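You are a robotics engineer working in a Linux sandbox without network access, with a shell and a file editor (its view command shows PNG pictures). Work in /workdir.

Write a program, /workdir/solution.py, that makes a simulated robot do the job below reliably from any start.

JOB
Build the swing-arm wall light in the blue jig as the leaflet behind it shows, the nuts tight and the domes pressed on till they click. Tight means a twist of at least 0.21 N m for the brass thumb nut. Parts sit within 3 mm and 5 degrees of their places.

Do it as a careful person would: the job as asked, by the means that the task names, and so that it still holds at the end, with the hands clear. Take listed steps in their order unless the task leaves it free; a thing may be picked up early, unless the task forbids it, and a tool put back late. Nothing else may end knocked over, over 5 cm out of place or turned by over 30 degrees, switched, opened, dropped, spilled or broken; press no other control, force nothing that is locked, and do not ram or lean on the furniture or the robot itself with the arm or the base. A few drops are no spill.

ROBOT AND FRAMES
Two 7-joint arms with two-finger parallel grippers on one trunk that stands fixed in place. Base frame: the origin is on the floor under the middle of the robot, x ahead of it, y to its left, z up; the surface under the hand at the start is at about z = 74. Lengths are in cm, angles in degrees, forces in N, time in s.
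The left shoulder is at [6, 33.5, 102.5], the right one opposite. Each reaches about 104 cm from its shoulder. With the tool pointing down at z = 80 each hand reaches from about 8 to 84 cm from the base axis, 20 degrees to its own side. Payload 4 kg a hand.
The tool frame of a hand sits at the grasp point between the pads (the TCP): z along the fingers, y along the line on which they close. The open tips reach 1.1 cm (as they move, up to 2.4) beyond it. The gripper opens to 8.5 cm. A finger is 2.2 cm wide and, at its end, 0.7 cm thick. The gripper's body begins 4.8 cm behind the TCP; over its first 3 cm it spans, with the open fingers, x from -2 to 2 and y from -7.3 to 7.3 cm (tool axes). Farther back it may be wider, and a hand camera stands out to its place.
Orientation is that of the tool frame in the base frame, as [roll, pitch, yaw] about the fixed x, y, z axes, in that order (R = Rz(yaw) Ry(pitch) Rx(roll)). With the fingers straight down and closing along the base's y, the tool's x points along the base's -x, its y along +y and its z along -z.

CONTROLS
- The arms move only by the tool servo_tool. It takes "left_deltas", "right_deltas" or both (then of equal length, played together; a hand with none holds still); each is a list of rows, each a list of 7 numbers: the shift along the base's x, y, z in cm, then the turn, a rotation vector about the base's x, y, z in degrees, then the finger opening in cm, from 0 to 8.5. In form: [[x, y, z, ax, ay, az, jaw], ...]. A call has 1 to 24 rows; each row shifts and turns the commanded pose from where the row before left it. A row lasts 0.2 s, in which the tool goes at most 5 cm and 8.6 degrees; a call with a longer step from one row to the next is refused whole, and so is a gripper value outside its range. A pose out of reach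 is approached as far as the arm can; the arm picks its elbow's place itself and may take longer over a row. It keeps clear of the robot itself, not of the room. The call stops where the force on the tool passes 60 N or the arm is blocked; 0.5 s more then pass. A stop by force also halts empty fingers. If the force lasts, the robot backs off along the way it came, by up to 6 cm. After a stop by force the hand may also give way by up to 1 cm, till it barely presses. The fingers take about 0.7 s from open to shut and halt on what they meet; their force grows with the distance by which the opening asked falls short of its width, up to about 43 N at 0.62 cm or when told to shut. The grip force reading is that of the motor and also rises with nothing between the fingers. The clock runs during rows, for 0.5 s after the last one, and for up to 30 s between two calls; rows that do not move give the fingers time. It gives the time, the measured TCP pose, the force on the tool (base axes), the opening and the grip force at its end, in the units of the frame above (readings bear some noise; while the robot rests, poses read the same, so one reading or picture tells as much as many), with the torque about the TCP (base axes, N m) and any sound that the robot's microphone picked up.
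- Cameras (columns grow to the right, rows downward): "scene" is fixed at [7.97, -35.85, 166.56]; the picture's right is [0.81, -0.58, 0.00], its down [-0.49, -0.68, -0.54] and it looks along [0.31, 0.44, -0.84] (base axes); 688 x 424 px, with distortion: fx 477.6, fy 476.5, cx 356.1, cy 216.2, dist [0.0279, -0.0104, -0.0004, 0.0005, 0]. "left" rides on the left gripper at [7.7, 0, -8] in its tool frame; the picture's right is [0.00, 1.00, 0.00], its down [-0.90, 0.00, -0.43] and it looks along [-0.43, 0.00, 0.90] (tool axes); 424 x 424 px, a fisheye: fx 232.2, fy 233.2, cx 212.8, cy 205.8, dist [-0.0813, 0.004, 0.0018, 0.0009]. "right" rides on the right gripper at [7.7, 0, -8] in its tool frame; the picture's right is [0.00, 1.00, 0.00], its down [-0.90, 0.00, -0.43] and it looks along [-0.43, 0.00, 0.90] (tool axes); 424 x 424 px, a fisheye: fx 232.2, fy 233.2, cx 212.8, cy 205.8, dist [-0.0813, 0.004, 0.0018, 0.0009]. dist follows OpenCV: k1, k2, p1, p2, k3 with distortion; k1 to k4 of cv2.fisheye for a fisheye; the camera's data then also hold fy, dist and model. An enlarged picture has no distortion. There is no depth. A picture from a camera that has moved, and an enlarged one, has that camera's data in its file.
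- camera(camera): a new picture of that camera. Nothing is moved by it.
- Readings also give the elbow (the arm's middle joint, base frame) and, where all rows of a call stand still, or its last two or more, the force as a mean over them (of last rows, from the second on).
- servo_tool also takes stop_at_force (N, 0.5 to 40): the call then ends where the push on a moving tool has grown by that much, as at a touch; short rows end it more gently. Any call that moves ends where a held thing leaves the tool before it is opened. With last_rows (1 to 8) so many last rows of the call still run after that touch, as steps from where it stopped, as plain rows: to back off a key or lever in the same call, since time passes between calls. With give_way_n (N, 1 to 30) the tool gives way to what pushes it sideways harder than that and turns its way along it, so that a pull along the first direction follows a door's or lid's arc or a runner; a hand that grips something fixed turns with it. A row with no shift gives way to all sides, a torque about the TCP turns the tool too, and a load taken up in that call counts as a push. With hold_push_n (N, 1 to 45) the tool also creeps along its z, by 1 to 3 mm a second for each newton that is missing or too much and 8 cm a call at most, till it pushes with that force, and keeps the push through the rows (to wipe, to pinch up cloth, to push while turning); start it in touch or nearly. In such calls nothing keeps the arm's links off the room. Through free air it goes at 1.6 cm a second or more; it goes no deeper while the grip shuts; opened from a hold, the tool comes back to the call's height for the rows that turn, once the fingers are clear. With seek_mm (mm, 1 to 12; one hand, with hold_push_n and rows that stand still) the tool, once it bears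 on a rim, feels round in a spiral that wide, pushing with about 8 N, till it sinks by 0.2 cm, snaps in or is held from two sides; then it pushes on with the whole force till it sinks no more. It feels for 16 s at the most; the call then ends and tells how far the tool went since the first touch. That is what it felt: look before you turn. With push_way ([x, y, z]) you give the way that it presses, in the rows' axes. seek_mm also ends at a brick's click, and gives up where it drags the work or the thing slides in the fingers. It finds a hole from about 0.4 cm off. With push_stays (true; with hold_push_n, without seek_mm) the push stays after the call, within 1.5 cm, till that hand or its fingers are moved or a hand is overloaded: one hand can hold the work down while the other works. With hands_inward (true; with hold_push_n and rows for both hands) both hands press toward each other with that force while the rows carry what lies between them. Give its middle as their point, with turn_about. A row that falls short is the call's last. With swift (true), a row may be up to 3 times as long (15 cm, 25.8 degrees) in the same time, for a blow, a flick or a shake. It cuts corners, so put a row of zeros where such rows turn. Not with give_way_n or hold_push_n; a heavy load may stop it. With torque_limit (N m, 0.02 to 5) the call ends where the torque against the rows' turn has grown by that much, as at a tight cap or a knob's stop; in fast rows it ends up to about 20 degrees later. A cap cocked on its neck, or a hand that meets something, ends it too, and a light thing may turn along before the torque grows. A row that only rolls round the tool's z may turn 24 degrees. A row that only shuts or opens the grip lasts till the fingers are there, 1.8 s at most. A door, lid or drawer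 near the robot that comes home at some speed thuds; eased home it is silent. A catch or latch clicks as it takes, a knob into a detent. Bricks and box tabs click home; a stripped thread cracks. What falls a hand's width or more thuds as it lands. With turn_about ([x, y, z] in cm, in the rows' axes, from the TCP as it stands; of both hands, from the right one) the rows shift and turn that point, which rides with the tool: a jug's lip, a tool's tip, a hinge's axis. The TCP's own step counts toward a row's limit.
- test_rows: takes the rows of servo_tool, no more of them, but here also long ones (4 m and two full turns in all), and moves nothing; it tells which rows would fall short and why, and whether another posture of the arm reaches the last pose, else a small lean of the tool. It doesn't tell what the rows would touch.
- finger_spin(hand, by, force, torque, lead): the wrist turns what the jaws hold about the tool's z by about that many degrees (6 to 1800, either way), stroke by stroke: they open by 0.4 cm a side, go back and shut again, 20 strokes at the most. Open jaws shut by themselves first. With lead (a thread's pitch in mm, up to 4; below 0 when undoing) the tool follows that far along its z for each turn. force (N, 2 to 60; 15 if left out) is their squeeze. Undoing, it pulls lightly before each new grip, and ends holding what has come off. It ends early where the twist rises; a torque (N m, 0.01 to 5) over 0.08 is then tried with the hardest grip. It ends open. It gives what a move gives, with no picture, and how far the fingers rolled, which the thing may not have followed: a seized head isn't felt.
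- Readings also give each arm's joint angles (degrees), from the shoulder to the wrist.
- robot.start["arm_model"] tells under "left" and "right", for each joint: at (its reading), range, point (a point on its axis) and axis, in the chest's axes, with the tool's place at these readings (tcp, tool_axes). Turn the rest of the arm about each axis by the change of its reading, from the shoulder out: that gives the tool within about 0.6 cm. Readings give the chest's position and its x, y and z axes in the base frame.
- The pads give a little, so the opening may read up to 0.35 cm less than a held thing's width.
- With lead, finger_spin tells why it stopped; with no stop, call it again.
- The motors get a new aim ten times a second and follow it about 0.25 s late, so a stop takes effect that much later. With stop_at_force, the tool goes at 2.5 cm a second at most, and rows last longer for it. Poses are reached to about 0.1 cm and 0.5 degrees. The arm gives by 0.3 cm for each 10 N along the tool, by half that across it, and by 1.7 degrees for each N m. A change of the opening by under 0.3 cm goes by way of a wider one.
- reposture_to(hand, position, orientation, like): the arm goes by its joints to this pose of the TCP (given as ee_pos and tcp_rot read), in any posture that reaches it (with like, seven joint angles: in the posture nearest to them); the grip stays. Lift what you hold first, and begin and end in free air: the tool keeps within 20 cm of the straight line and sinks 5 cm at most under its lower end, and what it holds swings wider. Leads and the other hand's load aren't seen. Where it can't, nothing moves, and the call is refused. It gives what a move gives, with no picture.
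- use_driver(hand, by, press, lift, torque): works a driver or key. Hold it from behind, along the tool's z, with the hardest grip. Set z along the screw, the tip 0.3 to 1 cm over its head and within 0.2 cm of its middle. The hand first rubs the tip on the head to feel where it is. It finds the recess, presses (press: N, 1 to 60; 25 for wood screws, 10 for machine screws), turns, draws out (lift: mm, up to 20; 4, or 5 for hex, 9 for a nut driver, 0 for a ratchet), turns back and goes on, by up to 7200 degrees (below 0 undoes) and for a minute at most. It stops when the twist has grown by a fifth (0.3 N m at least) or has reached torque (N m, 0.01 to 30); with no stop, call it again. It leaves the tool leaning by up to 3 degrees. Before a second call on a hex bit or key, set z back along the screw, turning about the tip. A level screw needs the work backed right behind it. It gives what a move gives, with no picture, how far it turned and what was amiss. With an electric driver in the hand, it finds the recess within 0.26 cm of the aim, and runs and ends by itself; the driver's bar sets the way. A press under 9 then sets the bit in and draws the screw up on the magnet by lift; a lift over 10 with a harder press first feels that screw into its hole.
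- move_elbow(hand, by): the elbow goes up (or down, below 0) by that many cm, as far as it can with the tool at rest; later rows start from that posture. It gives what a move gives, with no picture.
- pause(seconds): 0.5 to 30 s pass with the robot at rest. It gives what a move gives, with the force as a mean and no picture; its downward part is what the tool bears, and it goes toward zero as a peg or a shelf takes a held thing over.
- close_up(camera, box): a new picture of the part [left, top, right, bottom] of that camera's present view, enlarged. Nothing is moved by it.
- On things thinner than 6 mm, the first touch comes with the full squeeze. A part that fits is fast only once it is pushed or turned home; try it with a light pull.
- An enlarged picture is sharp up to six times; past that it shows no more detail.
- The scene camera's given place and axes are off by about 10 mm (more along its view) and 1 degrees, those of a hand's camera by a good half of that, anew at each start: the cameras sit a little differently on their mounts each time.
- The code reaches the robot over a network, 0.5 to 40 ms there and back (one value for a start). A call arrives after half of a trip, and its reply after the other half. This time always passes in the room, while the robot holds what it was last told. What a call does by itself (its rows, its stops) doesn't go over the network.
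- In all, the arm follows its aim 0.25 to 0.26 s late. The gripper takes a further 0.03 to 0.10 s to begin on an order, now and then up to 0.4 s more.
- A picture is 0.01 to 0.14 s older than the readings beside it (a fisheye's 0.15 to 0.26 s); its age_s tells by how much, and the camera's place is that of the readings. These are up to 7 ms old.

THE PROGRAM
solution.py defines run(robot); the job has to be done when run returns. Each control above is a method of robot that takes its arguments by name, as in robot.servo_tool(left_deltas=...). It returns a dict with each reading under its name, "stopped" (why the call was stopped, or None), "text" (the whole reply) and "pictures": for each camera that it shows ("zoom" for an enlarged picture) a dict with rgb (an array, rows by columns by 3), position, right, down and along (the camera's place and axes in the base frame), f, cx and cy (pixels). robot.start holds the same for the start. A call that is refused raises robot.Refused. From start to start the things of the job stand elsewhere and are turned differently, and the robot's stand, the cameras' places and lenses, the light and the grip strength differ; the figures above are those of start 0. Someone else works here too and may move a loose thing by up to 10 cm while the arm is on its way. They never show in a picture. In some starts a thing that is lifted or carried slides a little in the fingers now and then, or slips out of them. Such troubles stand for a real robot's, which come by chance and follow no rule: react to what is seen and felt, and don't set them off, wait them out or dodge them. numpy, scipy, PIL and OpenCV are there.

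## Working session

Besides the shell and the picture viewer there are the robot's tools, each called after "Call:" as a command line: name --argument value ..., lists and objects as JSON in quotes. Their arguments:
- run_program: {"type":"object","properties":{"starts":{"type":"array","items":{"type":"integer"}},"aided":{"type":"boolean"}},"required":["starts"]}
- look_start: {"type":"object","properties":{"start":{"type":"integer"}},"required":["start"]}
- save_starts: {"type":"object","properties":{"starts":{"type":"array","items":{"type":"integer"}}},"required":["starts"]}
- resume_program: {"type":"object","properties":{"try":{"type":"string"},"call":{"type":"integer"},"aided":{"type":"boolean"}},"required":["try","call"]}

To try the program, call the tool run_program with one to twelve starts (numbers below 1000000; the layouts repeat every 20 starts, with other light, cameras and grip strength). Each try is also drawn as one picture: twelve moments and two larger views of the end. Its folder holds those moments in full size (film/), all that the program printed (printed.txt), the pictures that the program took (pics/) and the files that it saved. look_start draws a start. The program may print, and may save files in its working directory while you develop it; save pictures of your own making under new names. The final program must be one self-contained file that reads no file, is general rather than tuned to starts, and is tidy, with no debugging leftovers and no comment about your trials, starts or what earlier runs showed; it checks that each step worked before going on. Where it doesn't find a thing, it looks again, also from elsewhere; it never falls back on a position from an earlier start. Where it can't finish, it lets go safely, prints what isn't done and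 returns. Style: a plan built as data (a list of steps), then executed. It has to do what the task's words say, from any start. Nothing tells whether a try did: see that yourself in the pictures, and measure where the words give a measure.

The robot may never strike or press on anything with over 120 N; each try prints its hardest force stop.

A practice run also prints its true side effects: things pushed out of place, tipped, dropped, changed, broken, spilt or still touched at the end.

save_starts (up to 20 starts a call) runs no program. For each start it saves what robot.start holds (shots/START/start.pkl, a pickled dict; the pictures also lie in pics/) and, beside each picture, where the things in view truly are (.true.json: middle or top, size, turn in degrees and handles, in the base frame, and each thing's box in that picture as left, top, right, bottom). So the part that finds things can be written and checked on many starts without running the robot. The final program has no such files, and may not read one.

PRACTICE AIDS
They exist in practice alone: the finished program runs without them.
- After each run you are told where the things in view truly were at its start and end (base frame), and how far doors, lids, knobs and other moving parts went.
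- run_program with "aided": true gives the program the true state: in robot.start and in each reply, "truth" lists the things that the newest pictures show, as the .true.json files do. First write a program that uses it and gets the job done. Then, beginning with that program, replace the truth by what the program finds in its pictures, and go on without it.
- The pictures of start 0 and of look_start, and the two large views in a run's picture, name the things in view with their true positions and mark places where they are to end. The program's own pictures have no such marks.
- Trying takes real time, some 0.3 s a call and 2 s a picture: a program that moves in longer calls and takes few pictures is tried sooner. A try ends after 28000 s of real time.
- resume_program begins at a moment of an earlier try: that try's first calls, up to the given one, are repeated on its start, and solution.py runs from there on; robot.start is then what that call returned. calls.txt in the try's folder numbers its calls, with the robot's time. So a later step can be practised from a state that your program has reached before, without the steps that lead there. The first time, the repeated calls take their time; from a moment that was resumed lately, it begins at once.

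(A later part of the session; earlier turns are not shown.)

```bash
cd /workdir && cat src/b_pictures.py src/c_finder.py
```

```text
# ---------------------------------------------------------------- pictures and edge fitting

WAYS = 12


def ramp(value, none, full):
    return np.clip((value - none) / (full - none), 0, 1)


class View:
    """A picture with its camera; the hand knows that camera's offset from its given place, and its colour cast."""

    def __init__(self, picture, hand):
        self.given = pose(picture["position"], Rotation.from_matrix(
            np.c_[picture["right"], picture["down"], picture["along"]]).as_matrix())
        self.hand = hand
        self.focal = np.array([picture["f"], picture.get("fy", picture["f"])])
        self.centre = np.array([picture["cx"], picture["cy"]])
        self.fisheye = picture["dist"] if picture.get("model") == "fisheye" else None
        self.rgb = picture["rgb"]
        self.size = np.array(self.rgb.shape[1::-1])
        self.lab = cv2.cvtColor(cv2.GaussianBlur(self.rgb.astype(np.float32) / 255, (0, 0), 0.7), cv2.COLOR_RGB2Lab)
        self.blockers, self.maps = [], {}

    @property
    def frame(self):
        return nudged(self.given, self.hand.mount)

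    @property
    def eye(self):
        return self.frame[:3, 3]

    def project(self, points):
        local = apply(inverse(self.frame), points)
        if self.fisheye is None:
            return local[..., :2] / np.maximum(local[..., 2:], 1e-3) * self.focal + self.centre
        off = np.arctan2(norm(local[..., :2]), local[..., 2])
        bent = off * np.polyval([*self.fisheye[::-1], 1], off ** 2)
        return unit(local[..., :2]) * bent[..., None] * self.focal + self.centre

    def inside(self, pixels, margin=3):
        result = ((pixels > margin) & (pixels < self.size - 1 - margin)).all(-1)
        if self.fisheye is not None:
            result &= norm(pixels - self.centre) < 0.92 * self.focal[0] - margin
        return result

    def sample(self, pixels):
        maps = pixels.reshape(len(pixels), -1, 2).astype(np.float32)
        colours = cv2.remap(self.lab, maps, None, cv2.INTER_LINEAR, borderMode=cv2.BORDER_REPLICATE)
        return colours.reshape(*pixels.shape[:-1], 3)

    def scale(self, point):
        """Pixels for each cm at that point."""
        sight = point - self.eye
        slant = 1.0 if self.fisheye is not None else max(unit(sight) @ self.given[:3, 2], 0.5)
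        return self.focal[0] / norm(sight) / slant ** 1.5

    def edge_maps(self, spread=1):
        """For each of a few directions: how clearly an edge faces that way within spread pixels of each pixel."""
        if spread not in self.maps:
            du, dv = (cv2.Sobel(self.lab, -1, *order, scale=1 / 8) * np.float32([1, 1.5, 1.5])
                      for order in ((1, 0), (0, 1)))
            uu, vv, uv = (du * du).sum(2), (dv * dv).sum(2), (du * dv).sum(2)
            change, way = np.sqrt(np.hypot(uu - vv, 2 * uv)), 0.5 * np.arctan2(2 * uv, uu - vv)
            clear = np.clip((change - 0.7 * cv2.blur(change, (7, 7)) - 0.3) / 1.5, 0, 1)
            patch = cv2.getStructuringElement(cv2.MORPH_ELLIPSE, (2 * spread + 1, 2 * spread + 1))
            maps = [clear * np.clip(2.2 * np.cos(2 * (way - k * np.pi / WAYS)) - 1.1, 0, 1) for k in range(WAYS)]
            self.maps[spread] = np.array([cv2.GaussianBlur(cv2.dilate(m, patch), (0, 0), 0.6 * spread) for m in maps])
        return self.maps[spread]

    def colour_maps(self):
        """How well each pixel suits black, brass, red or any colour. Glare makes black grey and brass white."""
        rgb = np.log((cv2.GaussianBlur(self.rgb.astype(np.float32), (0, 0), 0.8) + 4) / (self.hand.wood + 4))
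        light, red, yellow = rgb[..., 1], rgb[..., 0] - rgb[..., 1] + 0.16, rgb[..., 1] - rgb[..., 2] + 0.26
        black = np.maximum(ramp(light, -0.7, -1.1), 0.8 * ramp(np.hypot(red, yellow), 0.17, 0.09))
        brass = np.maximum(ramp(yellow, 0.33, 0.48), 0.8 * ramp(light, 0.2, 0.4))
        return np.float32([black * ramp(yellow, 0.5, 0.35), brass, ramp(red, 0.35, 0.55), np.full_like(red, 0.7)])

    def unexplained(self, colour, things):
        """How well each pixel suits that colour, leaving out where these things show it."""
        result = self.colour_maps[colour].copy()
        for shape, frame in things:
            for solid in itertools.compress(shape.solids, np.equal(shape.colours, colour)):
                outline = cv2.convexHull(np.clip(self.project(apply(frame, solid)), -2000, 2000).astype(np.int32))
                cv2.polylines(cv2.fillConvexPoly(result, outline, 0), [outline], True, 0, 3)
        return result

    def unblocked(self, points, others=()):
        free = np.ones(len(points), bool)
        for shape, frame in [*self.blockers, *others]:
            back = inverse(frame)
            free &= shape.hits(apply(back, self.eye), apply(back, points), 0.03).min(0) > 0.995
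        return free


Edges = namedtuple("Edges", "index points normals pixels strength")


def find_edges(view, shape, frame, reach, others=()):
    """Looks within reach (cm) across each of the shape's edges for the change of colour that belongs to it."""
    index = shape.edges_seen_from(apply(inverse(frame), view.eye))
    points = apply(frame, shape.points[index])
    pixels = view.project(points)
    along = view.project(apply(frame, shape.points[index] + 0.01 * shape.tangents[index])) - pixels
    scale = view.scale(frame[:3, 3])
    keep = view.inside(pixels) & view.unblocked(points, others) & (norm(along) > 0.002 * scale)
    if keep.sum() < 6:
        return None
    index, pixels, along = index[keep], pixels[keep], unit(along[keep])
    normals = along[:, ::-1] * [1, -1]
    width = max(reach * scale, 2.0)
    stride = max(width / 14, 0.6)
    count = int(width / stride) + 2
    steps = np.arange(-count, count + 1) * stride
    run = np.linspace(-1, 1, 5) * np.clip(0.09 * scale, 1.0, 4.0)
    colours = view.sample(pixels[:, None, None] + steps[:, None, None] * normals[:, None, None]
                          + run[:, None] * along[:, None, None]) * [1, 1.5, 1.5]
    across = (colours[:, 2:] - colours[:, :-2]).mean(2)
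    change = norm(across) / (2 * min(stride, 1.0))
    peak = (change[:, 1:-1] >= change[:, :-2]) & (change[:, 1:-1] > change[:, 2:])
    worth = peak * np.sqrt(change[:, 1:-1]) * np.exp(-0.7 * (steps[2:-2] / width) ** 2)
    best, rows = worth.argmax(1) + 1, np.arange(len(index))
    before, top, after = change[rows, best - 1], change[rows, best], change[rows, best + 1]
    fine = np.clip(0.5 * (after - before) / np.maximum(2 * top - before - after, 1e-6), -0.5, 0.5)
    offsets = steps[best + 1] + fine * stride
    strength = np.clip((top - 0.6) / 2.0, 0, 1) * (worth.max(1) > 0)
    return Edges(index, shape.points[index], normals, pixels + offsets[:, None] * normals, strength)


def misfit(view, edges, frame):
    """How far (cm) each edge point of the shape at that pose lies from the edge found for it."""
    errors = ((view.project(apply(frame, edges.points)) - edges.pixels) * edges.normals).sum(1)
    return errors / view.scale(frame[:3, 3])


def solve(errors_of, weights, stiffness, offset, tolerance):
    """One robust Gauss-Newton step; stiffness pulls offset + step toward zero."""
    errors = errors_of(np.zeros(len(stiffness)))
    slopes = np.array([errors_of(step) - errors for step in 1e-3 * np.eye(len(stiffness))]).T / 1e-3
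    step = np.zeros(len(stiffness))
    for _ in range(5):
        trust = weights / (1 + ((errors + slopes @ step) / tolerance) ** 2) ** 2 / tolerance ** 2
        step = -np.linalg.solve((slopes.T * trust) @ slopes + np.diag(stiffness),
                                (slopes.T * trust) @ errors + stiffness * offset)
    return step


def match_patch(view, shape, frame, reach, centre, radius):
    """Where that point of the shape shows: the one shift, within reach (cm), that best suits the edges round it."""
    index = shape.edges_seen_from(apply(inverse(frame), view.eye))
    index = index[norm(shape.points[index] - centre) < radius]
    pixels = view.project(apply(frame, shape.points[index]))
    along = view.project(apply(frame, shape.points[index] + 0.01 * shape.tangents[index])) - pixels
    span = int(reach * view.scale(apply(frame, centre)))
    maps = np.pad(view.edge_maps(), ((0, 0), (span, span), (span, span)))
    total = np.zeros((2 * span + 1, 2 * span + 1), np.float32)
    seen = view.inside(pixels)
    for (u, v), way in zip(pixels[seen].round().astype(int), edge_ways(along[seen])):
        total += maps[way, v:v + 2 * span + 1, u:u + 2 * span + 1]
    pixel = view.project(apply(frame, centre)) + np.unravel_index(total.argmax(), total.shape)[::-1] - span
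    return Edges([0, 1], np.array([centre, centre]), np.eye(2), np.array([pixel, pixel]), np.full(2, seen.mean()))


def edge_ways(along):
    return np.round(np.arctan2(along[..., 0], -along[..., 1]) / np.pi * WAYS).astype(int) % WAYS


# ---------------------------------------------------------------- finding the parts


class Part:
    def __init__(self, kind, frame, quality=1.0):
        if kind not in ("pivot", "dome") and frame[2, 2] < -0.15:
            frame = frame @ pose(axes=turn(180 * X))
        self.kind, self.shape, self.frame, self.quality = kind, SHAPES[kind], frame, quality
        self.fast = False

    @property
    def middle(self):
        return apply(self.frame, self.shape.middle)

    @property
    def corners(self):
        return apply(self.frame, self.shape.corners)

    def gap(self, points):
        return self.shape.gap(apply(inverse(self.frame), points))

    def claims(self, other, views):
        """Whether the other could only be a second reading of this thing."""
        if norm(self.middle - other.middle) > self.shape.radius + other.shape.radius + 3:
            return False
        inner = apply(inverse(self.frame) @ other.frame, other.shape.inner[::5])
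        if (self.shape.gap(inner) < 0.05).mean() > 0.12:
            return True
        alike = np.isin(self.shape.colours, other.shape.colours)
        shares = [np.isfinite(self.shape.hits(apply(inverse(self.frame), view.eye), inner)[alike]).any(0).mean()
                  for view in views if view.inside(view.project(other.middle))]
        return other.quality < 0.7 and max(shares, default=0) > 0.35


def turns(*about):
    """Every product of the listed turns, each given as (axis, angles); the last is made first."""
    return [functools.reduce(np.matmul, chain)
            for chain in itertools.product(*([turn(angle * axis) for angle in angles] for axis, angles in about))]


# How the parts lie as a rule, and how else they may lie after a fall.
USUAL_RESTS = {
    "pivot": turns((Z, range(0, 180, 20))) + turns((Z, range(0, 360, 20)), (Y, [24]), (Z, range(0, 180, 45)))
    + turns((Z, range(0, 360, 15)), (Y, [105]), (Z, [0, 90])),
    "washer": turns((Y, [0])) + turns((Z, range(0, 360, 45)), (Y, [25])),
    "nut": turns((Y, [0])) + turns((Z, range(0, 360, 45)), (Y, [30])) + turns((Z, range(0, 180, 20)), (Y, [90])),
    "dome": turns((Y, [0, 180])) + turns((Z, range(0, 360, 45)), (Y, [22])),
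    "arm": turns((Z, range(0, 360, 5))),
    **{kind: turns((Z, range(0, 360, 10)), (Y, [slope]), (X, [0, 45, -45])) for kind, slope in SLOPES.items()},
}
ODD_RESTS = {
    "pivot": turns((Z, range(0, 360, 15)), (Y, range(0, 121, 20)), (Z, [0, 90])),
    **dict.fromkeys(("washer", "nut"), turns((Y, [0])) + turns((Z, range(0, 360, 30)), (Y, range(15, 91, 15)))),
    "dome": turns((Y, [0, 180])) + turns((Z, range(0, 360, 30)), (Y, range(20, 180, 20))),
    "arm": turns((Z, range(0, 360, 5)), (Y, [-18, -6, 6, 18]), (X, [-25, 0, 25])),
    **dict.fromkeys(SLOPES, turns((Z, range(0, 360, 10)), (Y, range(-50, 51, 20)), (X, [0, 70]))
                    + turns((Z, range(0, 180, 20)), (Y, [90]))),
}


def likelihood(kind, upright):
    """How usual it is for such a part to rest with this cosine of tilt."""
    usual = np.cos(np.radians(40 if kind in ("pivot", "lamp", "bracket") else 8))
    return np.where((upright if kind in ("pivot", "dome") else np.abs(upright)) > usual, 1.0, 0.8)


@functools.lru_cache(maxsize=None)
def template(shape, direction, count=56):
    index = shape.edges_seen_from(10.0 * np.array(direction))
    return index[np.linspace(0, len(index) - 1, count).round().astype(int)]


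def sightings(view, kind, rests, places, known):
    """The likeliest rough poses of that kind of part, resting in one of these ways on one of the places."""
    shape, rests = SHAPES[kind], np.array(rests)
    offsets = -rests @ shape.middle
    offsets[:, 2] = -(rests @ shape.corners.T)[:, 2].min(1)
    pixels = view.project(places + Z)
    places, pixels = places[view.inside(pixels)], pixels[view.inside(pixels)].round().astype(int)
    if not len(places):
        return []
    scale = view.scale(places.mean(0))
    width = int(2 * min(shape.radius, 4) * scale)
    nearby = cv2.blur(view.unexplained(shape.colours[0], known), (width, width))
    places = places[nearby[pixels[:, 1], pixels[:, 0]] > 0.1]
    places = places[view.unblocked(places)]
    cues = np.concatenate([view.edge_maps(int(np.clip(0.3 * scale, 2, 9))), view.colour_maps])
    cues = np.pad(cues, ((0, 0), (1, 1), (1, 1)), constant_values=0.35)
    lens = np.array([[view.focal[0], 0, view.centre[0] + 1.5], [0, view.focal[1], view.centre[1] + 1.5], [0, 0, 1]])
    lens, eye = lens @ view.frame[:3, :3].T, view.eye
    found = []
    tiles = np.floor(places[:, :2] / 7)
    for tile in np.unique(tiles, axis=0):
        here = places[(tiles == tile).all(1)]
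        index = np.array([template(shape, tuple(way)) for way in np.round(4 * unit(eye - here.mean(0)) @ rests)])
        edge, inner, ahead = (np.einsum("oij,okj->oki", rests, points[index]) + offsets[:, None]
                              for points in (shape.points, shape.inner, shape.points + 0.01 * shape.tangents))
        ways = edge_ways(view.project(ahead + here.mean(0)) - view.project(edge + here.mean(0)))

        def support(points, layers):
            u, v, depth = (np.float32(points @ row)[..., None] + np.float32((here - eye) @ row) for row in lens)
            u, v = (np.clip(w / depth, 0, size + 1).astype(np.int32) for w, size in zip((u, v), view.size))
            return cues[layers[..., None], v, u].mean(1)

        scores = support(edge, ways) * (0.25 + 0.75 * support(inner[:, ::3], WAYS + shape.colour[index[:, ::3]]))
        scores *= likelihood(kind, rests[:, 2, 2])[:, None]
        found += [(scores[rest, spot], rest, here[spot]) for spot, rest in enumerate(scores.argmax(0))]
    best = []
    for score, rest, place in sorted(found, key=lambda entry: -entry[0])[:400]:
        if score > 0.36 and len(best) < 6 and all(norm(place - other) > 1.6 for _, other in best):
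            best.append((Part(kind, pose(place + offsets[rest], rests[rest]), score), place))
    return [part for part, _ in best]


def fit(views, shape, frame, leeway, reaches, about=None, others=()):
    """The pose at which the shape's edges best meet those in the views.

    leeway tells how far it is likely to be shifted along, and turned about, the axes of the frame `about`."""
    about = pose(apply(frame, shape.middle)) if about is None else about
    held, total = inverse(about) @ frame, np.zeros(6)
    for reach in reaches:
        frame = nudged(about, total) @ held
        found = [(view, edges) for view in views if (edges := find_edges(view, shape, frame, reach, others))]
        if not found:
            break
        weights = np.concatenate([edges.strength * min(16 / len(edges.index), 0.4) for _, edges in found])
        total = total + solve(
            lambda step: np.concatenate([misfit(view, edges, nudged(about, total + step) @ held)
                                         for view, edges in found]),
            weights, 1 / np.square(leeway), total, max(reach / 2.5, 0.03))
    return nudged(about, total) @ held


def agreement(views, shape, frame, others=(), share=0.15):
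    """From 0 to 1: how much of the shape's edges and colours the views confirm, if enough of it is in sight."""
    edge, colour, count, best_share = 0.0, 0.0, 0, 0.0
    for view in views:
        slack = 0.05 + 0.7 / view.scale(frame[:3, 3])
        edges = find_edges(view, shape, frame, 2 * slack, others)
        if edges is None:
            continue
        u, v = np.clip(view.project(apply(frame, shape.inner[edges.index])), 0, view.size - 1).astype(int).T
        met = edges.strength * ramp(np.abs(misfit(view, edges, frame)), 1.6 * slack, 0.6 * slack)
        facing = (edges.normals @ lathe([(0, 1)], sides=16)[:8, :2].T) ** 4 + 0.01
        edge += len(met) * np.sqrt(met.mean() * (met @ facing / facing.sum(0)).min())
        colour += view.colour_maps[shape.colour[edges.index], v, u].sum()
        count += len(edges.index)
        best_share = max(best_share, len(edges.index) / len(shape.edges_seen_from(apply(inverse(frame), view.eye))))
    return count and edge / count * ramp(colour / count, -0.2, 0.65) * ramp(best_share, share / 5, share)


COARSE, FINE = (0.7, 0.5, 0.35, 0.25), (0.4, 0.25, 0.15, 0.1, 0.07)


def fit_part(views, part, leeway, reaches, others):
    """The best fit of a loose part. Only its eye tells how a lamp or a bracket is rolled, so each roll is tried."""
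    rolls = (0, 30, -30, 60, -60, 90) if part.kind in SLOPES else (0,)
    frames = [fit(views, part.shape, nudged(part.frame, [0, 0, 0, roll, 0, 0]), leeway, reaches, others=others)
              for roll in rolls]
    return max(frames, key=lambda frame: agreement(views, part.shape, frame, others)) if rolls[1:] else frames[0]


def find_parts(views, rests, layers, known):
    """Readings of parts, other than the known ones, that lie on one of the layers; the first layer is the ground."""
    ground, others = cKDTree(layers[0][:, :2]), [(part.shape, part.frame) for part in known]

    def sunk(shape, frame):
        points = apply(frame, shape.inner[::4])
        return max(np.percentile(layers[0][ground.query(points[:, :2])[1], 2] - points[:, 2], 90), 0)

    rough = [(part, view) for view, kind, places in itertools.product(views, rests, layers)
             for part in sightings(view, kind, rests[kind], places, others)]
    fitted = []
    for part, view in sorted(rough, key=lambda entry: -entry[0].quality)[:250]:
        if any(done.quality > 0.75 and done.claims(part, [view]) for done in [*known, *fitted]):
            continue
        lean = 2 if part.kind in ROUND and abs(part.frame[2, 2]) > 0.99 else 12
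        leeway = (1.5, 1.5, 0.8, lean, lean, 15)
        frame = fit([view], part.shape, part.frame, leeway, COARSE, others=others)
        if agreement([view], part.shape, frame, others, 0.5) < 0.35:
            continue
        sight = unit(part.middle - view.eye)
        part.frame = max((shifted(frame, depth * sight) for depth in np.arange(-1.5, 1.6, 0.5)),
                         key=lambda frame: closeness(views, part.shape, frame) - 3 * sunk(part.shape, frame))
        frame = fit_part(views, part, leeway, (0.5, *FINE), others)
        quality = agreement(views, part.shape, frame, others, 0.5) * likelihood(part.kind, frame[2, 2])
        fitted.append(Part(part.kind, frame, quality))
    return fitted


def distinct(readings, views, known):
    """The best reading of each thing; the surest first."""
    kept = []
    for part in sorted(readings, key=lambda part: -part.quality):
        if part.quality > 0.4 and not any(other.claims(part, views) for other in [*known, *kept]):
            kept.append(part)
    return kept


def closeness(views, shape, frame):
    """How near the shape's edges lie to edges in the views."""
    total = 0.0
    for view in views:
        index = template(shape, tuple(np.round(4 * unit(apply(inverse(frame), view.eye)))))
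        pixels = view.project(apply(frame, shape.points[index]))
        ways = edge_ways(view.project(apply(frame, shape.points[index] + 0.01 * shape.tangents[index])) - pixels)
        u, v = np.clip(pixels, 0, view.size - 1).round().astype(int).T
        total += np.where(view.inside(pixels), view.edge_maps(2)[ways, v, u], 0.4).mean()
    return total
```

```bash
cd /workdir && cat src/d_hand.py src/e_cell.py
```

```text
# ---------------------------------------------------------------- hands

DOWN = np.diag([-1.0, 1.0, -1.0])
CAMERA = pose((7.7, 0, -8), turn((0, -25.47, 0)) @ turn((0, 0, 90)))
WIDE_OPEN, CLEAR_HEIGHT = 8.5, 11.8


class Trouble(Exception):
    """Something did not go as planned."""


class OutOfReach(Trouble):
    """The arm came to the end of a joint's range, or too near to the robot itself."""


def tool_axes(yaw, lean=(0, 0, 0)):
    """Fingers down, turned by yaw about the vertical, then leaned by a level rotation vector."""
    return turn(lean) @ turn(yaw * Z) @ DOWN


def yaw_and_lean(axes):
    lean = turn_onto(-Z, axes[:, 2])
    return heading((turn(-lean) @ axes @ DOWN)[:, 0]), lean


def tip_depth(opening):
    """How far the fingertips reach beyond the TCP."""
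    return np.sqrt(5.71 ** 2 - (3.76 - (WIDE_OPEN - opening) / 2) ** 2) - 3.24


class Hand:
    def __init__(self, cell, name, side):
        self.cell, self.name, self.side = cell, name, side
        self.shoulder = np.array(cell.robot.start["arm_model"][name]["point"][1]) + cell.reading["chest position"]
        self.lens = cell.robot.start["pictures"][name]
        self.mount, self.wood = np.zeros(6), None
        self.jaw = WIDE_OPEN
        self.aim = self.tool
        self.load = self.site = self.hold = None

    def read(self, what):
        return self.cell.reading[f"{self.name}_{what}"]

    @property
    def tool(self):
        return pose(self.read("ee_pos"), Rotation.from_euler("xyz", self.read("tcp_rot"), degrees=True).as_matrix())

    def easy_yaw(self, place):
        """The yaw at which the last joint stands in the middle of its range."""
        return heading(place - self.shoulder) + 180 * self.side

    def wrist_turn(self, frame):
        return wrapped(yaw_and_lean(frame[:3, :3])[0] - self.easy_yaw(frame[:3, 3]))

    def aimed_yaw(self):
        """The yaw of the aim, counted the way round that the last joint has gone."""
        guess = self.easy_yaw(self.aim[:3, 3]) - self.side * self.read("joint angles")[6]
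        return guess + wrapped(yaw_and_lean(self.aim[:3, :3])[0] - guess)

    def may_reach(self, frame):
        """A quick test of reach and of the joints' ranges."""
        wrist = frame[:3, 3] - 30.95 * frame[:3, 2] - self.shoulder
        reach, level = norm(wrist), norm(wrist[:2])
        if not (26 < reach < 71.5 and level > 14 and wrist[0] > 8):
            return False
        rise = np.arctan2(wrist[2], level) - np.arccos((reach ** 2 + 31.4 ** 2 - 42.1 ** 2) / (2 * reach * 31.4))
        return angle_between(np.r_[unit(wrist[:2]) * np.cos(rise), np.sin(rise)], frame[:3, 2]) < 110

    @property
    def twisted(self):
        """Whether the shoulder stands the other way round, where its first joint soon comes to its end."""
        first, second = self.read("joint angles")[:2]
        return abs(first) > 90 or second < -15

    def poses_through(self, frames, stride, swing=8.4):
        """Poses along straight lines from the aim; the wrist turns the way round that its last joint allows."""
        poses, yaw, lean = [self.aim], self.aimed_yaw(), yaw_and_lean(self.aim[:3, :3])[1]
        for frame in frames:
            new_yaw, new_lean = yaw_and_lean(frame[:3, :3])
            here, easy = poses[-1][:3, 3], self.easy_yaw(frame[:3, 3])
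            new_yaw = yaw + wrapped(new_yaw - yaw)
            if abs(new_yaw - easy) > (180 if abs(new_yaw - yaw) > 20 else 200):
                new_yaw = easy + wrapped(new_yaw - easy)
            shift, spin, bend = frame[:3, 3] - here, new_yaw - yaw, new_lean - lean
            count = int(np.ceil(max(norm(shift) / stride, (abs(spin) + norm(bend)) / swing) - 1e-6))
            poses += [pose(here + k * shift, tool_axes(yaw + k * spin, lean + k * bend))
                      for k in np.linspace(0, 1, count + 1)[1:]]
            yaw, lean = new_yaw, new_lean
        return poses

    def rows_through(self, frames, stride, swing=8.4):
        poses = self.poses_through(frames, stride, swing)
        return [np.r_[b[:3, 3] - a[:3, 3], turn_vector(b[:3, :3] @ a[:3, :3].T), self.jaw].tolist()
                for a, b in zip(poses, poses[1:])]

    def can_go(self, *frames):
        rows = self.rows_through(frames, 50, 60)[:24]
        with contextlib.suppress(Trouble):
            return "fall short" not in self.cell.call("test_rows", **{f"{self.name}_deltas": rows})["text"]
        return False

    def play(self, rows, **options):
        """Runs the rows; tells whether the force or torque that the options name ended them."""
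        for first in range(0, len(rows), 24):
            batch = rows[first:first + 24]
            stop = self.cell.call("servo_tool", **{f"{self.name}_deltas": batch}, **options)["stopped"]
            for row in batch:
                self.aim = pose(self.aim[:3, 3] + row[:3], turn(row[3:6]) @ self.aim[:3, :3])
            shift, swing = self.error(self.aim)
            short = norm(shift) > 1.5 or norm(swing) > 4
            if stop or short:
                self.aim = self.tool
                dbg("   short:", self.name, shift, swing, self.read("joint angles"), notes(self.cell.reading)[:150])  #D
            if self.load is not None and (self.read("opening") < 0.3 or "left the tool" in str(stop)):
                kind, self.load = self.load.kind, None
                raise Trouble(f"the {kind} has slipped out of the fingers")
            if stop and not options:
                raise Trouble(stop)
            if stop or (short and "torque_limit" in options):
                return True
            if short:
                raise OutOfReach(f"the {self.name} hand fell short")
        return False

    def error(self, frame):
        tool = self.tool
        return frame[:3, 3] - tool[:3, 3], turn_vector(frame[:3, :3] @ tool[:3, :3].T)

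    def move(self, *frames, stride=4.8):
        self.play(self.rows_through(frames, stride))

    def travel(self, goal):
        """Up, across and down: the empty hand goes over all parts, a load just clears what stands on its way."""
        shift, swing = self.error(goal)
        if self.load is None and norm(shift[:2]) < 1.5 and norm(swing) < 8:
            return self.move(goal)
        poses = np.array(self.poses_through([goal], 4.2 if self.load is None else 2.5))
        heights, count = poses[:, 2, 3].copy(), np.arange(len(poses))
        if self.load is None:
            lowest = np.array([apply(frame, gripper(self.jaw).corners)[:, 2].min() for frame in poses])
            needed = heights + np.maximum(self.cell.jig[2, 3] + CLEAR_HEIGHT - lowest, 0)
        else:
            body = np.vstack([gripper(self.read("opening")).points, apply(self.hold, self.load.shape.points)])
            points = np.array([apply(frame, body) for frame in poses])
            needed = heights + (self.cell.skyline(points) - points[..., 2]).max(1) + 1.5 + self.load.shape.radius / 4
            needed[[0, -1]] = np.maximum(needed, heights)[[0, -1]]
        poses[:, 2, 3] = (needed - 2.0 * np.abs(count - count[:, None])).max(1)
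        return self.move(*poses, goal, stride=4.8 if self.load is None else 3.5)

    def unwind(self, frame):
        """Goes to that pose by the joints, into the usual posture with the elbow up."""
        like = [-self.side * heading(frame[:3, 3] - self.shoulder), 20, 0, 90, 0, 70, -self.side * self.wrist_turn(frame)]
        angles = Rotation.from_matrix(frame[:3, :3]).as_euler("xyz", degrees=True)
        self.cell.call("reposture_to", hand=self.name, position=frame[:3, 3].tolist(), orientation=angles.tolist(),
                       like=[float(angle) for angle in like])
        self.aim = self.tool

    def settle(self, frame, within=0.07):
        """Goes to a pose close by, and takes out what is left of the error there."""
        self.move(frame, stride=1.5)
        for _ in range(3):
            shift, swing = self.error(frame)
            if norm(shift[:2]) < within and norm(swing) < 0.5:
                break
            self.move(pose(self.aim[:3, 3] + 0.7 * shift, turn(0.7 * swing) @ self.aim[:3, :3]))
        dbg("   settled", _, *self.error(frame))  #D

    def feel(self, way, distance, force, stride=0.3):
        """Goes that far, the last bit slowly, or till it meets something; tells how far it got."""
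        start = self.tool[:3, 3]
        slow = min(distance, 0.9)
        count = int(np.ceil((distance - slow) / stride))
        steps = [(distance - slow) / max(count, 1)] * count + [slow / 6] * 6
        self.play([[*(step * way), 0, 0, 0, self.jaw] for step in steps], stop_at_force=force)
        return (self.tool[:3, 3] - start) @ way

    def roll(self, to, **options):
        """Turns the upright tool till the wrist's turn is that angle; tells whether a torque stopped it."""
        by = self.easy_yaw(self.aim[:3, 3]) + to - self.aimed_yaw()
        count = int(np.ceil(abs(by) / 23.9))
        return self.play([[0, 0, 0, *(-by / count * self.aim[:3, 2]), self.jaw] for _ in range(count)], **options)

    def set_jaw(self, opening):
        self.jaw = float(np.clip(opening, 0, WIDE_OPEN))
        self.play([[0, 0, 0, 0, 0, 0, self.jaw]])

    def viewpoint(self, point, distance, wrist=0.0, lean=(0, 0, 0), off=15.0):
        """The tool's pose with the camera that far from the point, which lies off degrees from the fingers' line."""
        axes = tool_axes(self.easy_yaw(point) + wrist, lean)
        return pose(point - axes @ (CAMERA[:3, 3] + distance * turn(-off * Y)[:, 2]), axes)

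    def look_from(self, frame, points=None, margin=1.0):
        """A view from that pose, or from as near to it as the arm comes."""
        self.jaw = WIDE_OPEN
        with contextlib.suppress(OutOfReach):
            self.travel(frame)
        return self.picture(points, margin)

    def picture(self, points=None, margin=1.0):
        """A new view, enlarged so that it just holds the points; the whole picture if none are given."""
        self.cell.call("pause", seconds=0.5)
        if points is None:
            shot = self.cell.call("camera", camera=self.name)["pictures"][self.name]
        else:
            whole = View(self.lens, self)
            whole.given = self.tool @ CAMERA
            pixels = whole.project(points)
            pad = margin * whole.scale(np.mean(points, axis=0))
            low, high = np.maximum(pixels.min(0) - pad, 8), np.minimum(pixels.max(0) + pad, whole.size - 8)
            if (high - low).min() < 8:
                return self.picture()
            half = max((high - low).max() / 2, 34)
            middle = np.clip((low + high) / 2, half, whole.size - half)
            window = [int(round(value)) for value in (*(middle - half), *(middle + half))]
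            shot = self.cell.call("close_up", camera=self.name, box=window)["pictures"]["zoom"]
        view = View(shot, self)
        view.tool = pose(self.tool[:3, 3], view.given[:3, :3] @ CAMERA[:3, :3].T)
        view.given = view.tool @ CAMERA
        view.blockers = [(gripper(self.read("opening")), view.tool)]
        keep_view(self, view, shot)  #D
        return view


@functools.lru_cache(maxsize=None)
def gripper_at(tenths):
    half, tip = tenths / 20, tip_depth(tenths / 10)
    solids = [box((-2, 2), (-3.8, 3.8), (-7.8, -4.8)), box((-3.8, 3.8), (-3.8, 3.8), (-16, -7.8)),
              box((-4.6, 4.6), (-4.6, 4.6), (-35, -16)), box((3.8, 10.5), (-2.5, 2.5), (-13, -8.3))]
    for side in (-1, 1):
        solids.append(box((-1.1, 1.1), (side * half, side * (half + 0.75)), (tip - 3.8, tip)))
        solids.append(np.array([(x * wide, side * y, z) for x in (-1, 1) for wide, y, z in (
            (1.1, half + 0.75, tip - 1.0), (1.4, half + 2.4, tip - 4.2), (2.0, half + 3.1, tip - 6.5),
            (2.0, min(half + 4.5, 7.3), -7.8), (2.0, 1.0, -7.8), (2.0, max(half - 1.6, 0.3), tip - 6.0),
            (1.4, half, tip - 3.8))]))
    return Shape([(BLACK, solid) for solid in solids], spacing=0.6)


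def gripper(opening):
    return gripper_at(int(round(10 * np.clip(opening, 0, WIDE_OPEN))))


# ---------------------------------------------------------------- the work place


def spot_jig(views, height):
    """How well the jig's blue plate shows, and the jig's rough pose."""
    step = 0.5
    xs, ys = np.arange(10, 100, step), np.arange(-70, 70, step)
    cells = np.stack([*np.meshgrid(xs, ys, indexing="ij"), np.full((len(xs), len(ys)), height)], -1)
    votes, count = np.zeros(cells.shape[:2]), np.zeros(cells.shape[:2])
    for view in views:
        pixels = view.project(cells)
        light, _, yellow = np.moveaxis(view.sample(pixels), -1, 0)
        seen = view.inside(pixels) & view.unblocked(cells.reshape(-1, 3)).reshape(light.shape)
        weight = seen / norm(cells - view.eye) ** 4
        votes += weight * np.clip((-yellow - 9) / 5, -1, 1)
        count += weight
    blue = (votes / np.maximum(count, 1e-12)).astype(np.float32)
    plate = JIG.solids[0]
    middle, half = plate.mean(0) * [1, 1, 0], np.ptp(plate, axis=0)[:2] / 2
    offsets = np.stack(np.meshgrid(*[np.arange(-26, 26.1, step)] * 2, indexing="ij"), -1)
    best = (-1.0, None, None)
    for yaw in range(-90, 90, 2):
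        outside = (np.abs(offsets @ turn(yaw * Z)[:2, :2]) - half).max(-1)
        inner, outer = outside < 0, (outside >= 0) & (outside < 2.5)
        match = cv2.filter2D(blue, -1, (inner / inner.sum() - outer / outer.sum()) / 2, borderType=cv2.BORDER_CONSTANT)
        best = max(best, (match.max(), yaw, cells.reshape(-1, 3)[match.argmax()]), key=lambda entry: entry[0])
    score, yaw, place = best
    return score, pose(place - PLATE_TOP * Z, turn(yaw * Z)) @ pose(-middle)


def adjust(views, mounts, frame, edges_of, tolerance):
    """One step that brings the cameras' mounts and the jig's level pose into line with the pictures."""
    found = [(view, edges) for view in views if (edges := edges_of(view, frame)) is not None]
    before = np.array(mounts)

    def moved(step):
        for mount, value in zip(mounts, before + step[4:].reshape(-1, 6)):
            mount[:] = value
        return nudged(frame, np.r_[step[:3], 0, 0, step[3]])

    def errors(step):
        jig = moved(step)
        return np.concatenate([misfit(view, edges, jig) for view, edges in found])

    weights = np.concatenate([edges.strength * 12 / len(edges.points) for _, edges in found])
    stiffness = np.r_[np.full(4, 0.01), np.tile([4, 4, 1, 4, 4, 4], len(mounts))]
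    return moved(solve(errors, weights, stiffness, np.r_[np.zeros(4), before.ravel()], tolerance))


def grid(xs, ys, step):
    return np.array(list(itertools.product(np.arange(*xs, step), np.arange(*ys, step), [0.0])))


TABLE_HEIGHT = 74.0
# the wrist's turn and the tool's lean; the camera's distance, the angle off the fingers and the radius shown
CALIBRATION_LOOKS = [(-130, 0, 30, 8, 11), (-70, 28, 21, 22, 7), (-10, 0, 19, -5, 7),
                     (60, -28, 21, 22, 7), (125, 0, 24, 25, 9)]
# the wrist's turn, the spots that the left hand looks at, and the area searched (x, y in the jig's frame)
SURVEYS = [(-90, [(0, 13), (-15, 12), (-17, 38), (1, 41)], ((-30, 14), (-56, 56))),
           (10, [(-3, 24), (2, 4), (-22, 4), (-24, 28), (-22, 54), (2, 54)], ((-34, 24), (-72, 72)))]
SURE = 0.6


class Cell:
    """The robot, and what it knows of the things before it."""

    def __init__(self, robot):
        self.robot, self.reading = robot, dict(robot.start)
        self.hands = [Hand(self, "left", 1), Hand(self, "right", -1)]
        self.jig, self.loose, self.placed, self.setbacks, self.clicks = None, [], {}, [], 0

    def call(self, control, **arguments):
        try:
            reply = getattr(self.robot, control)(**arguments)
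        except self.robot.Refused as why:
            raise Trouble(f"{control} was refused ({why})") from why
        if "time" in reply:
            self.reading = reply
        self.clicks += "snap" in reply["text"] or "click" in reply["text"]
        if "heard" in reply["text"]: dbg("   sound", notes(reply)[:100])  #D
        return reply

    def find_jig(self):
        views = []
        for hand in self.hands:
            views.append(View(hand.lens, hand))
            views[-1].blockers = [(gripper(hand.read("opening")), hand.tool)]
        for x in (50, 38, 62, None):
            score, self.jig = spot_jig(views, TABLE_HEIGHT + BOARD_HEIGHT + PLATE_TOP)
            if score > 0.6:
                return
            if x is None:
                raise Trouble("the blue jig is not to be seen")
            for hand in self.hands:
                point = np.array([x, 22.0 * hand.side, TABLE_HEIGHT])
                views.append(hand.look_from(hand.viewpoint(point, 40, -90 * hand.side)))

    def calibrate(self):
        """Each hand looks at its end of the jig from all round; that gives its camera's mount and the jig's pose."""
        views, patch = [], {hand: np.r_[POCKETS[hand.name], 3.0] + 2.0 * X for hand in self.hands}
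        for hand in self.hands:
            self.make_room_for(hand)
            point = apply(self.jig, patch[hand])
            across = unit((point - hand.shoulder) * [1, 1, 0]) * hand.side
            for wrist, lean, distance, off, radius in CALIBRATION_LOOKS:
                frames = [hand.viewpoint(point, distance, wrist * hand.side, lean * share * across, off)
                          for share in (1.0, 0.7, 0.4, 0.0)]
                views.append(hand.look_from(next(filter(hand.may_reach, frames), frames[-1]), [point], radius))
        mounts = [hand.mount for hand in self.hands]
        for reach, tolerance in ((3, 1.0), (2, 0.5), (1, 0.2), (1, 0.1)):
            self.jig = adjust(views, mounts, self.jig,
                              lambda view, jig: match_patch(view, JIG, jig, reach, patch[view.hand], 5.5), tolerance)
        for reach in (0.2, 0.15, 0.15, 0.1, 0.1, 0.1, 0.07, 0.07, 0.07):
            self.jig = adjust(views, mounts, self.jig, lambda view, jig: find_edges(view, JIG, jig, reach), reach / 2.5)
        for hand in self.hands:
            hand.wood = self.wood_colour([view for view in views if view.hand is hand])
        scores = [agreement([view], JIG, self.jig) for view in views]
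        dbg("jig", self.jig[:3, 3], heading(self.jig[:3, 0]), *mounts, np.array(scores))  #D
        if np.mean(scores) < 0.3:
            raise Trouble("the pictures of the jig do not agree")

    def wood_colour(self, views):
        points = grid((-22, 9), (-39, 40), 1.0)
        points = apply(self.jig, points[JIG.gap(points) > 1.5])
        pixels = [view.project(points) for view in views]
        pixels = [seen[view.inside(seen)].round().astype(int) for view, seen in zip(views, pixels)]
        return np.median(np.vstack([view.rgb[seen[:, 1], seen[:, 0]] for view, seen in zip(views, pixels)]), axis=0)

    def park(self, hand):
        place = hand.shoulder + [38, 14 * hand.side, 0]
        rest = pose(place, tool_axes(hand.easy_yaw(place) - 70 * hand.side))
        if hand.twisted or (norm(hand.error(rest)[0]) > 2 and not hand.can_go(rest)):
            with contextlib.suppress(OutOfReach):
                hand.move(shifted(hand.aim, max(place[2] - hand.aim[2, 3], 0) * Z))
            with contextlib.suppress(Trouble):
                hand.unwind(rest)
        if norm(hand.error(rest)[0]) > 2:
            with contextlib.suppress(OutOfReach):
                hand.travel(rest)

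    def make_room_for(self, hand):
        """Takes the other hand out of the way, and this one out of an awkward posture."""
        self.park(next(other for other in self.hands if other is not hand))
        if hand.twisted:
            self.park(hand)

    def look_over(self, wrist, spots):
        views = []
        for hand in sorted(self.hands, key=lambda hand: hand.aim[2, 3]):
            self.make_room_for(hand)
            for x, y in spots:
                point = apply(self.jig, (x, y * hand.side, 0))
                views.append(hand.look_from(hand.viewpoint(point, 35, wrist * hand.side, off=8), [point], 17))
            hand.wood = self.wood_colour(views[-len(spots):])
        return views

    def survey(self):
        """Finds the parts that are not built in yet; for missing ones it tries odd poses, then looks from elsewhere."""
        wanted = missing = Counter(slot.kind for slot in SLOTS if slot not in self.placed)
        views, found, sure = [], [], []
        for (wrist, spots, area), rests in itertools.product(SURVEYS, (USUAL_RESTS, ODD_RESTS)):
            if not missing:
                break
            layers = [self.ground(grid(*area, 0.5))]
            if rests is USUAL_RESTS:
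                views += self.look_over(wrist, spots)
            else:
                layers += [apply(self.jig, grid((-12, 12), (-24, 24), 0.5) + height * Z) for height in (3, 5, 7)]
            built = [part for part in self.placed.values() if part.kind != "nut"
                     or agreement(views, part.shape, part.frame, self.around(part)) > 0.35]
            found += find_parts(views, {kind: rests[kind] for kind in missing}, layers, built + sure)
            found = distinct(found, views, built)
            sure = [part for part in found if part.quality > SURE]
            missing = wanted - Counter(part.kind for part in sure)
            dbg("   missing", dict(missing), "%.0f" % _time.process_time())  #D
        self.loose = [part for kind in wanted for part in [part for part in found if part.kind == kind][:wanted[kind]]]
        for part in self.loose:
            self.level(part, views)
        dbg("survey", *("%s %.2f %s %.0f;" % (p.kind, p.quality, p.middle.round(1), tilt(p.frame)) for p in self.loose))  #D
        check_survey(self)  #D

    def level(self, part, views):
        """A part that seems to lie flat on what is under it is taken to do just that, if the views agree."""
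        frame = pose(part.frame[:3, 3], turn(turn_onto(part.frame[:3, 2], Z)) @ part.frame[:3, :3])
        floor = self.ground(apply(inverse(self.jig), [part.middle]) * [1, 1, 0])[0, 2]
        error = frame[2, 3] + part.shape.corners[:, 2].min() - floor
        if part.kind not in SLOPES and tilt(part.frame) < (2 if part.kind == "arm" else 6) and abs(error) < 1.5:
            others = self.around(part)
            frame = fit(views, part.shape, shifted(frame, -error * Z), (0.6, 0.6, 0.005, 0.02, 0.02, 6), (0.6, *FINE),
                        others=others)
            flat, free = (agreement(views, part.shape, either, others) for either in (frame, part.frame))
            if flat > free - (0.3 if error < 0.45 else 0.05):
                part.frame = frame

    def ground(self, spots):
        """The places on the table, the board, the jig's plate or a peg at these spots of the jig's frame."""
        raised = np.minimum(JIG.gap(spots + 0.5 * Z), PEGS.gap(spots + 0.5 * Z)) < 0
        height = np.where(raised, PLATE_TOP, np.where(BOARD.gap(spots - 0.5 * Z) < 0, 0, -BOARD_HEIGHT))
        return apply(self.jig, spots + height[:, None] * Z)

    def skyline(self, points):
        """The height of the highest known thing within a few cm of each point."""
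        def cells(places):
            index = np.clip(np.round(2 * (places - self.jig[:3, 3])) + 200, 0, 399).astype(int)
            return index[..., 0], index[..., 1]
        tops = np.vstack([apply(frame, shape.points) for shape, frame in self.things() if shape is not TABLE])
        field = np.full((400, 400), self.jig[2, 3] + PLATE_TOP)
        np.maximum.at(field, cells(tops), tops[:, 2])
        return cv2.dilate(field, cv2.getStructuringElement(cv2.MORPH_ELLIPSE, (11, 11)))[cells(points)]

    def over_jig(self, points):
        return JIG.gap(apply(inverse(self.jig), points) * [1, 1, 0] + 0.5 * Z).min() < 0

    def things(self, *but):
        """The shapes and poses of all that is known to stand here."""
        parts = [part for part in [*self.loose, *self.placed.values()] if not any(part is other for other in but)]
        return [(shape, self.jig) for shape in (JIG, PEGS, BOARD, TABLE)] + [(part.shape, part.frame) for part in parts]

    def around(self, part, *but):
        """What may hide a bit of this part."""
        return [(shape, frame) for shape, frame in self.things(part, *but) if shape not in (BOARD, TABLE)
                and norm(apply(frame, shape.middle) - part.middle) < shape.radius + part.shape.radius + 6]


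def collides(tool, opening, things, margin):
    """Whether the gripper at that pose, or within the margin to its sides, would meet any of the things."""
    shape = gripper(opening)
    sideways = margin * np.array([(1, 1, 0), (1, -1, 0), (-1, 1, 0), (-1, -1, 0)])
    points = apply(tool, (shape.points[:, None] + sideways).reshape(-1, 3))
    for thing, frame in things:
        local = apply(inverse(frame), points)
        local = local[((local > thing.corners.min(0) - 0.1) & (local < thing.corners.max(0) + 0.1)).all(1)]
        if len(local) and (thing.gap(local).min() < 0.05
                           or shape.gap(apply(inverse(tool) @ frame, thing.points[::2])).min() < 0.05):
            return True
    return False
```

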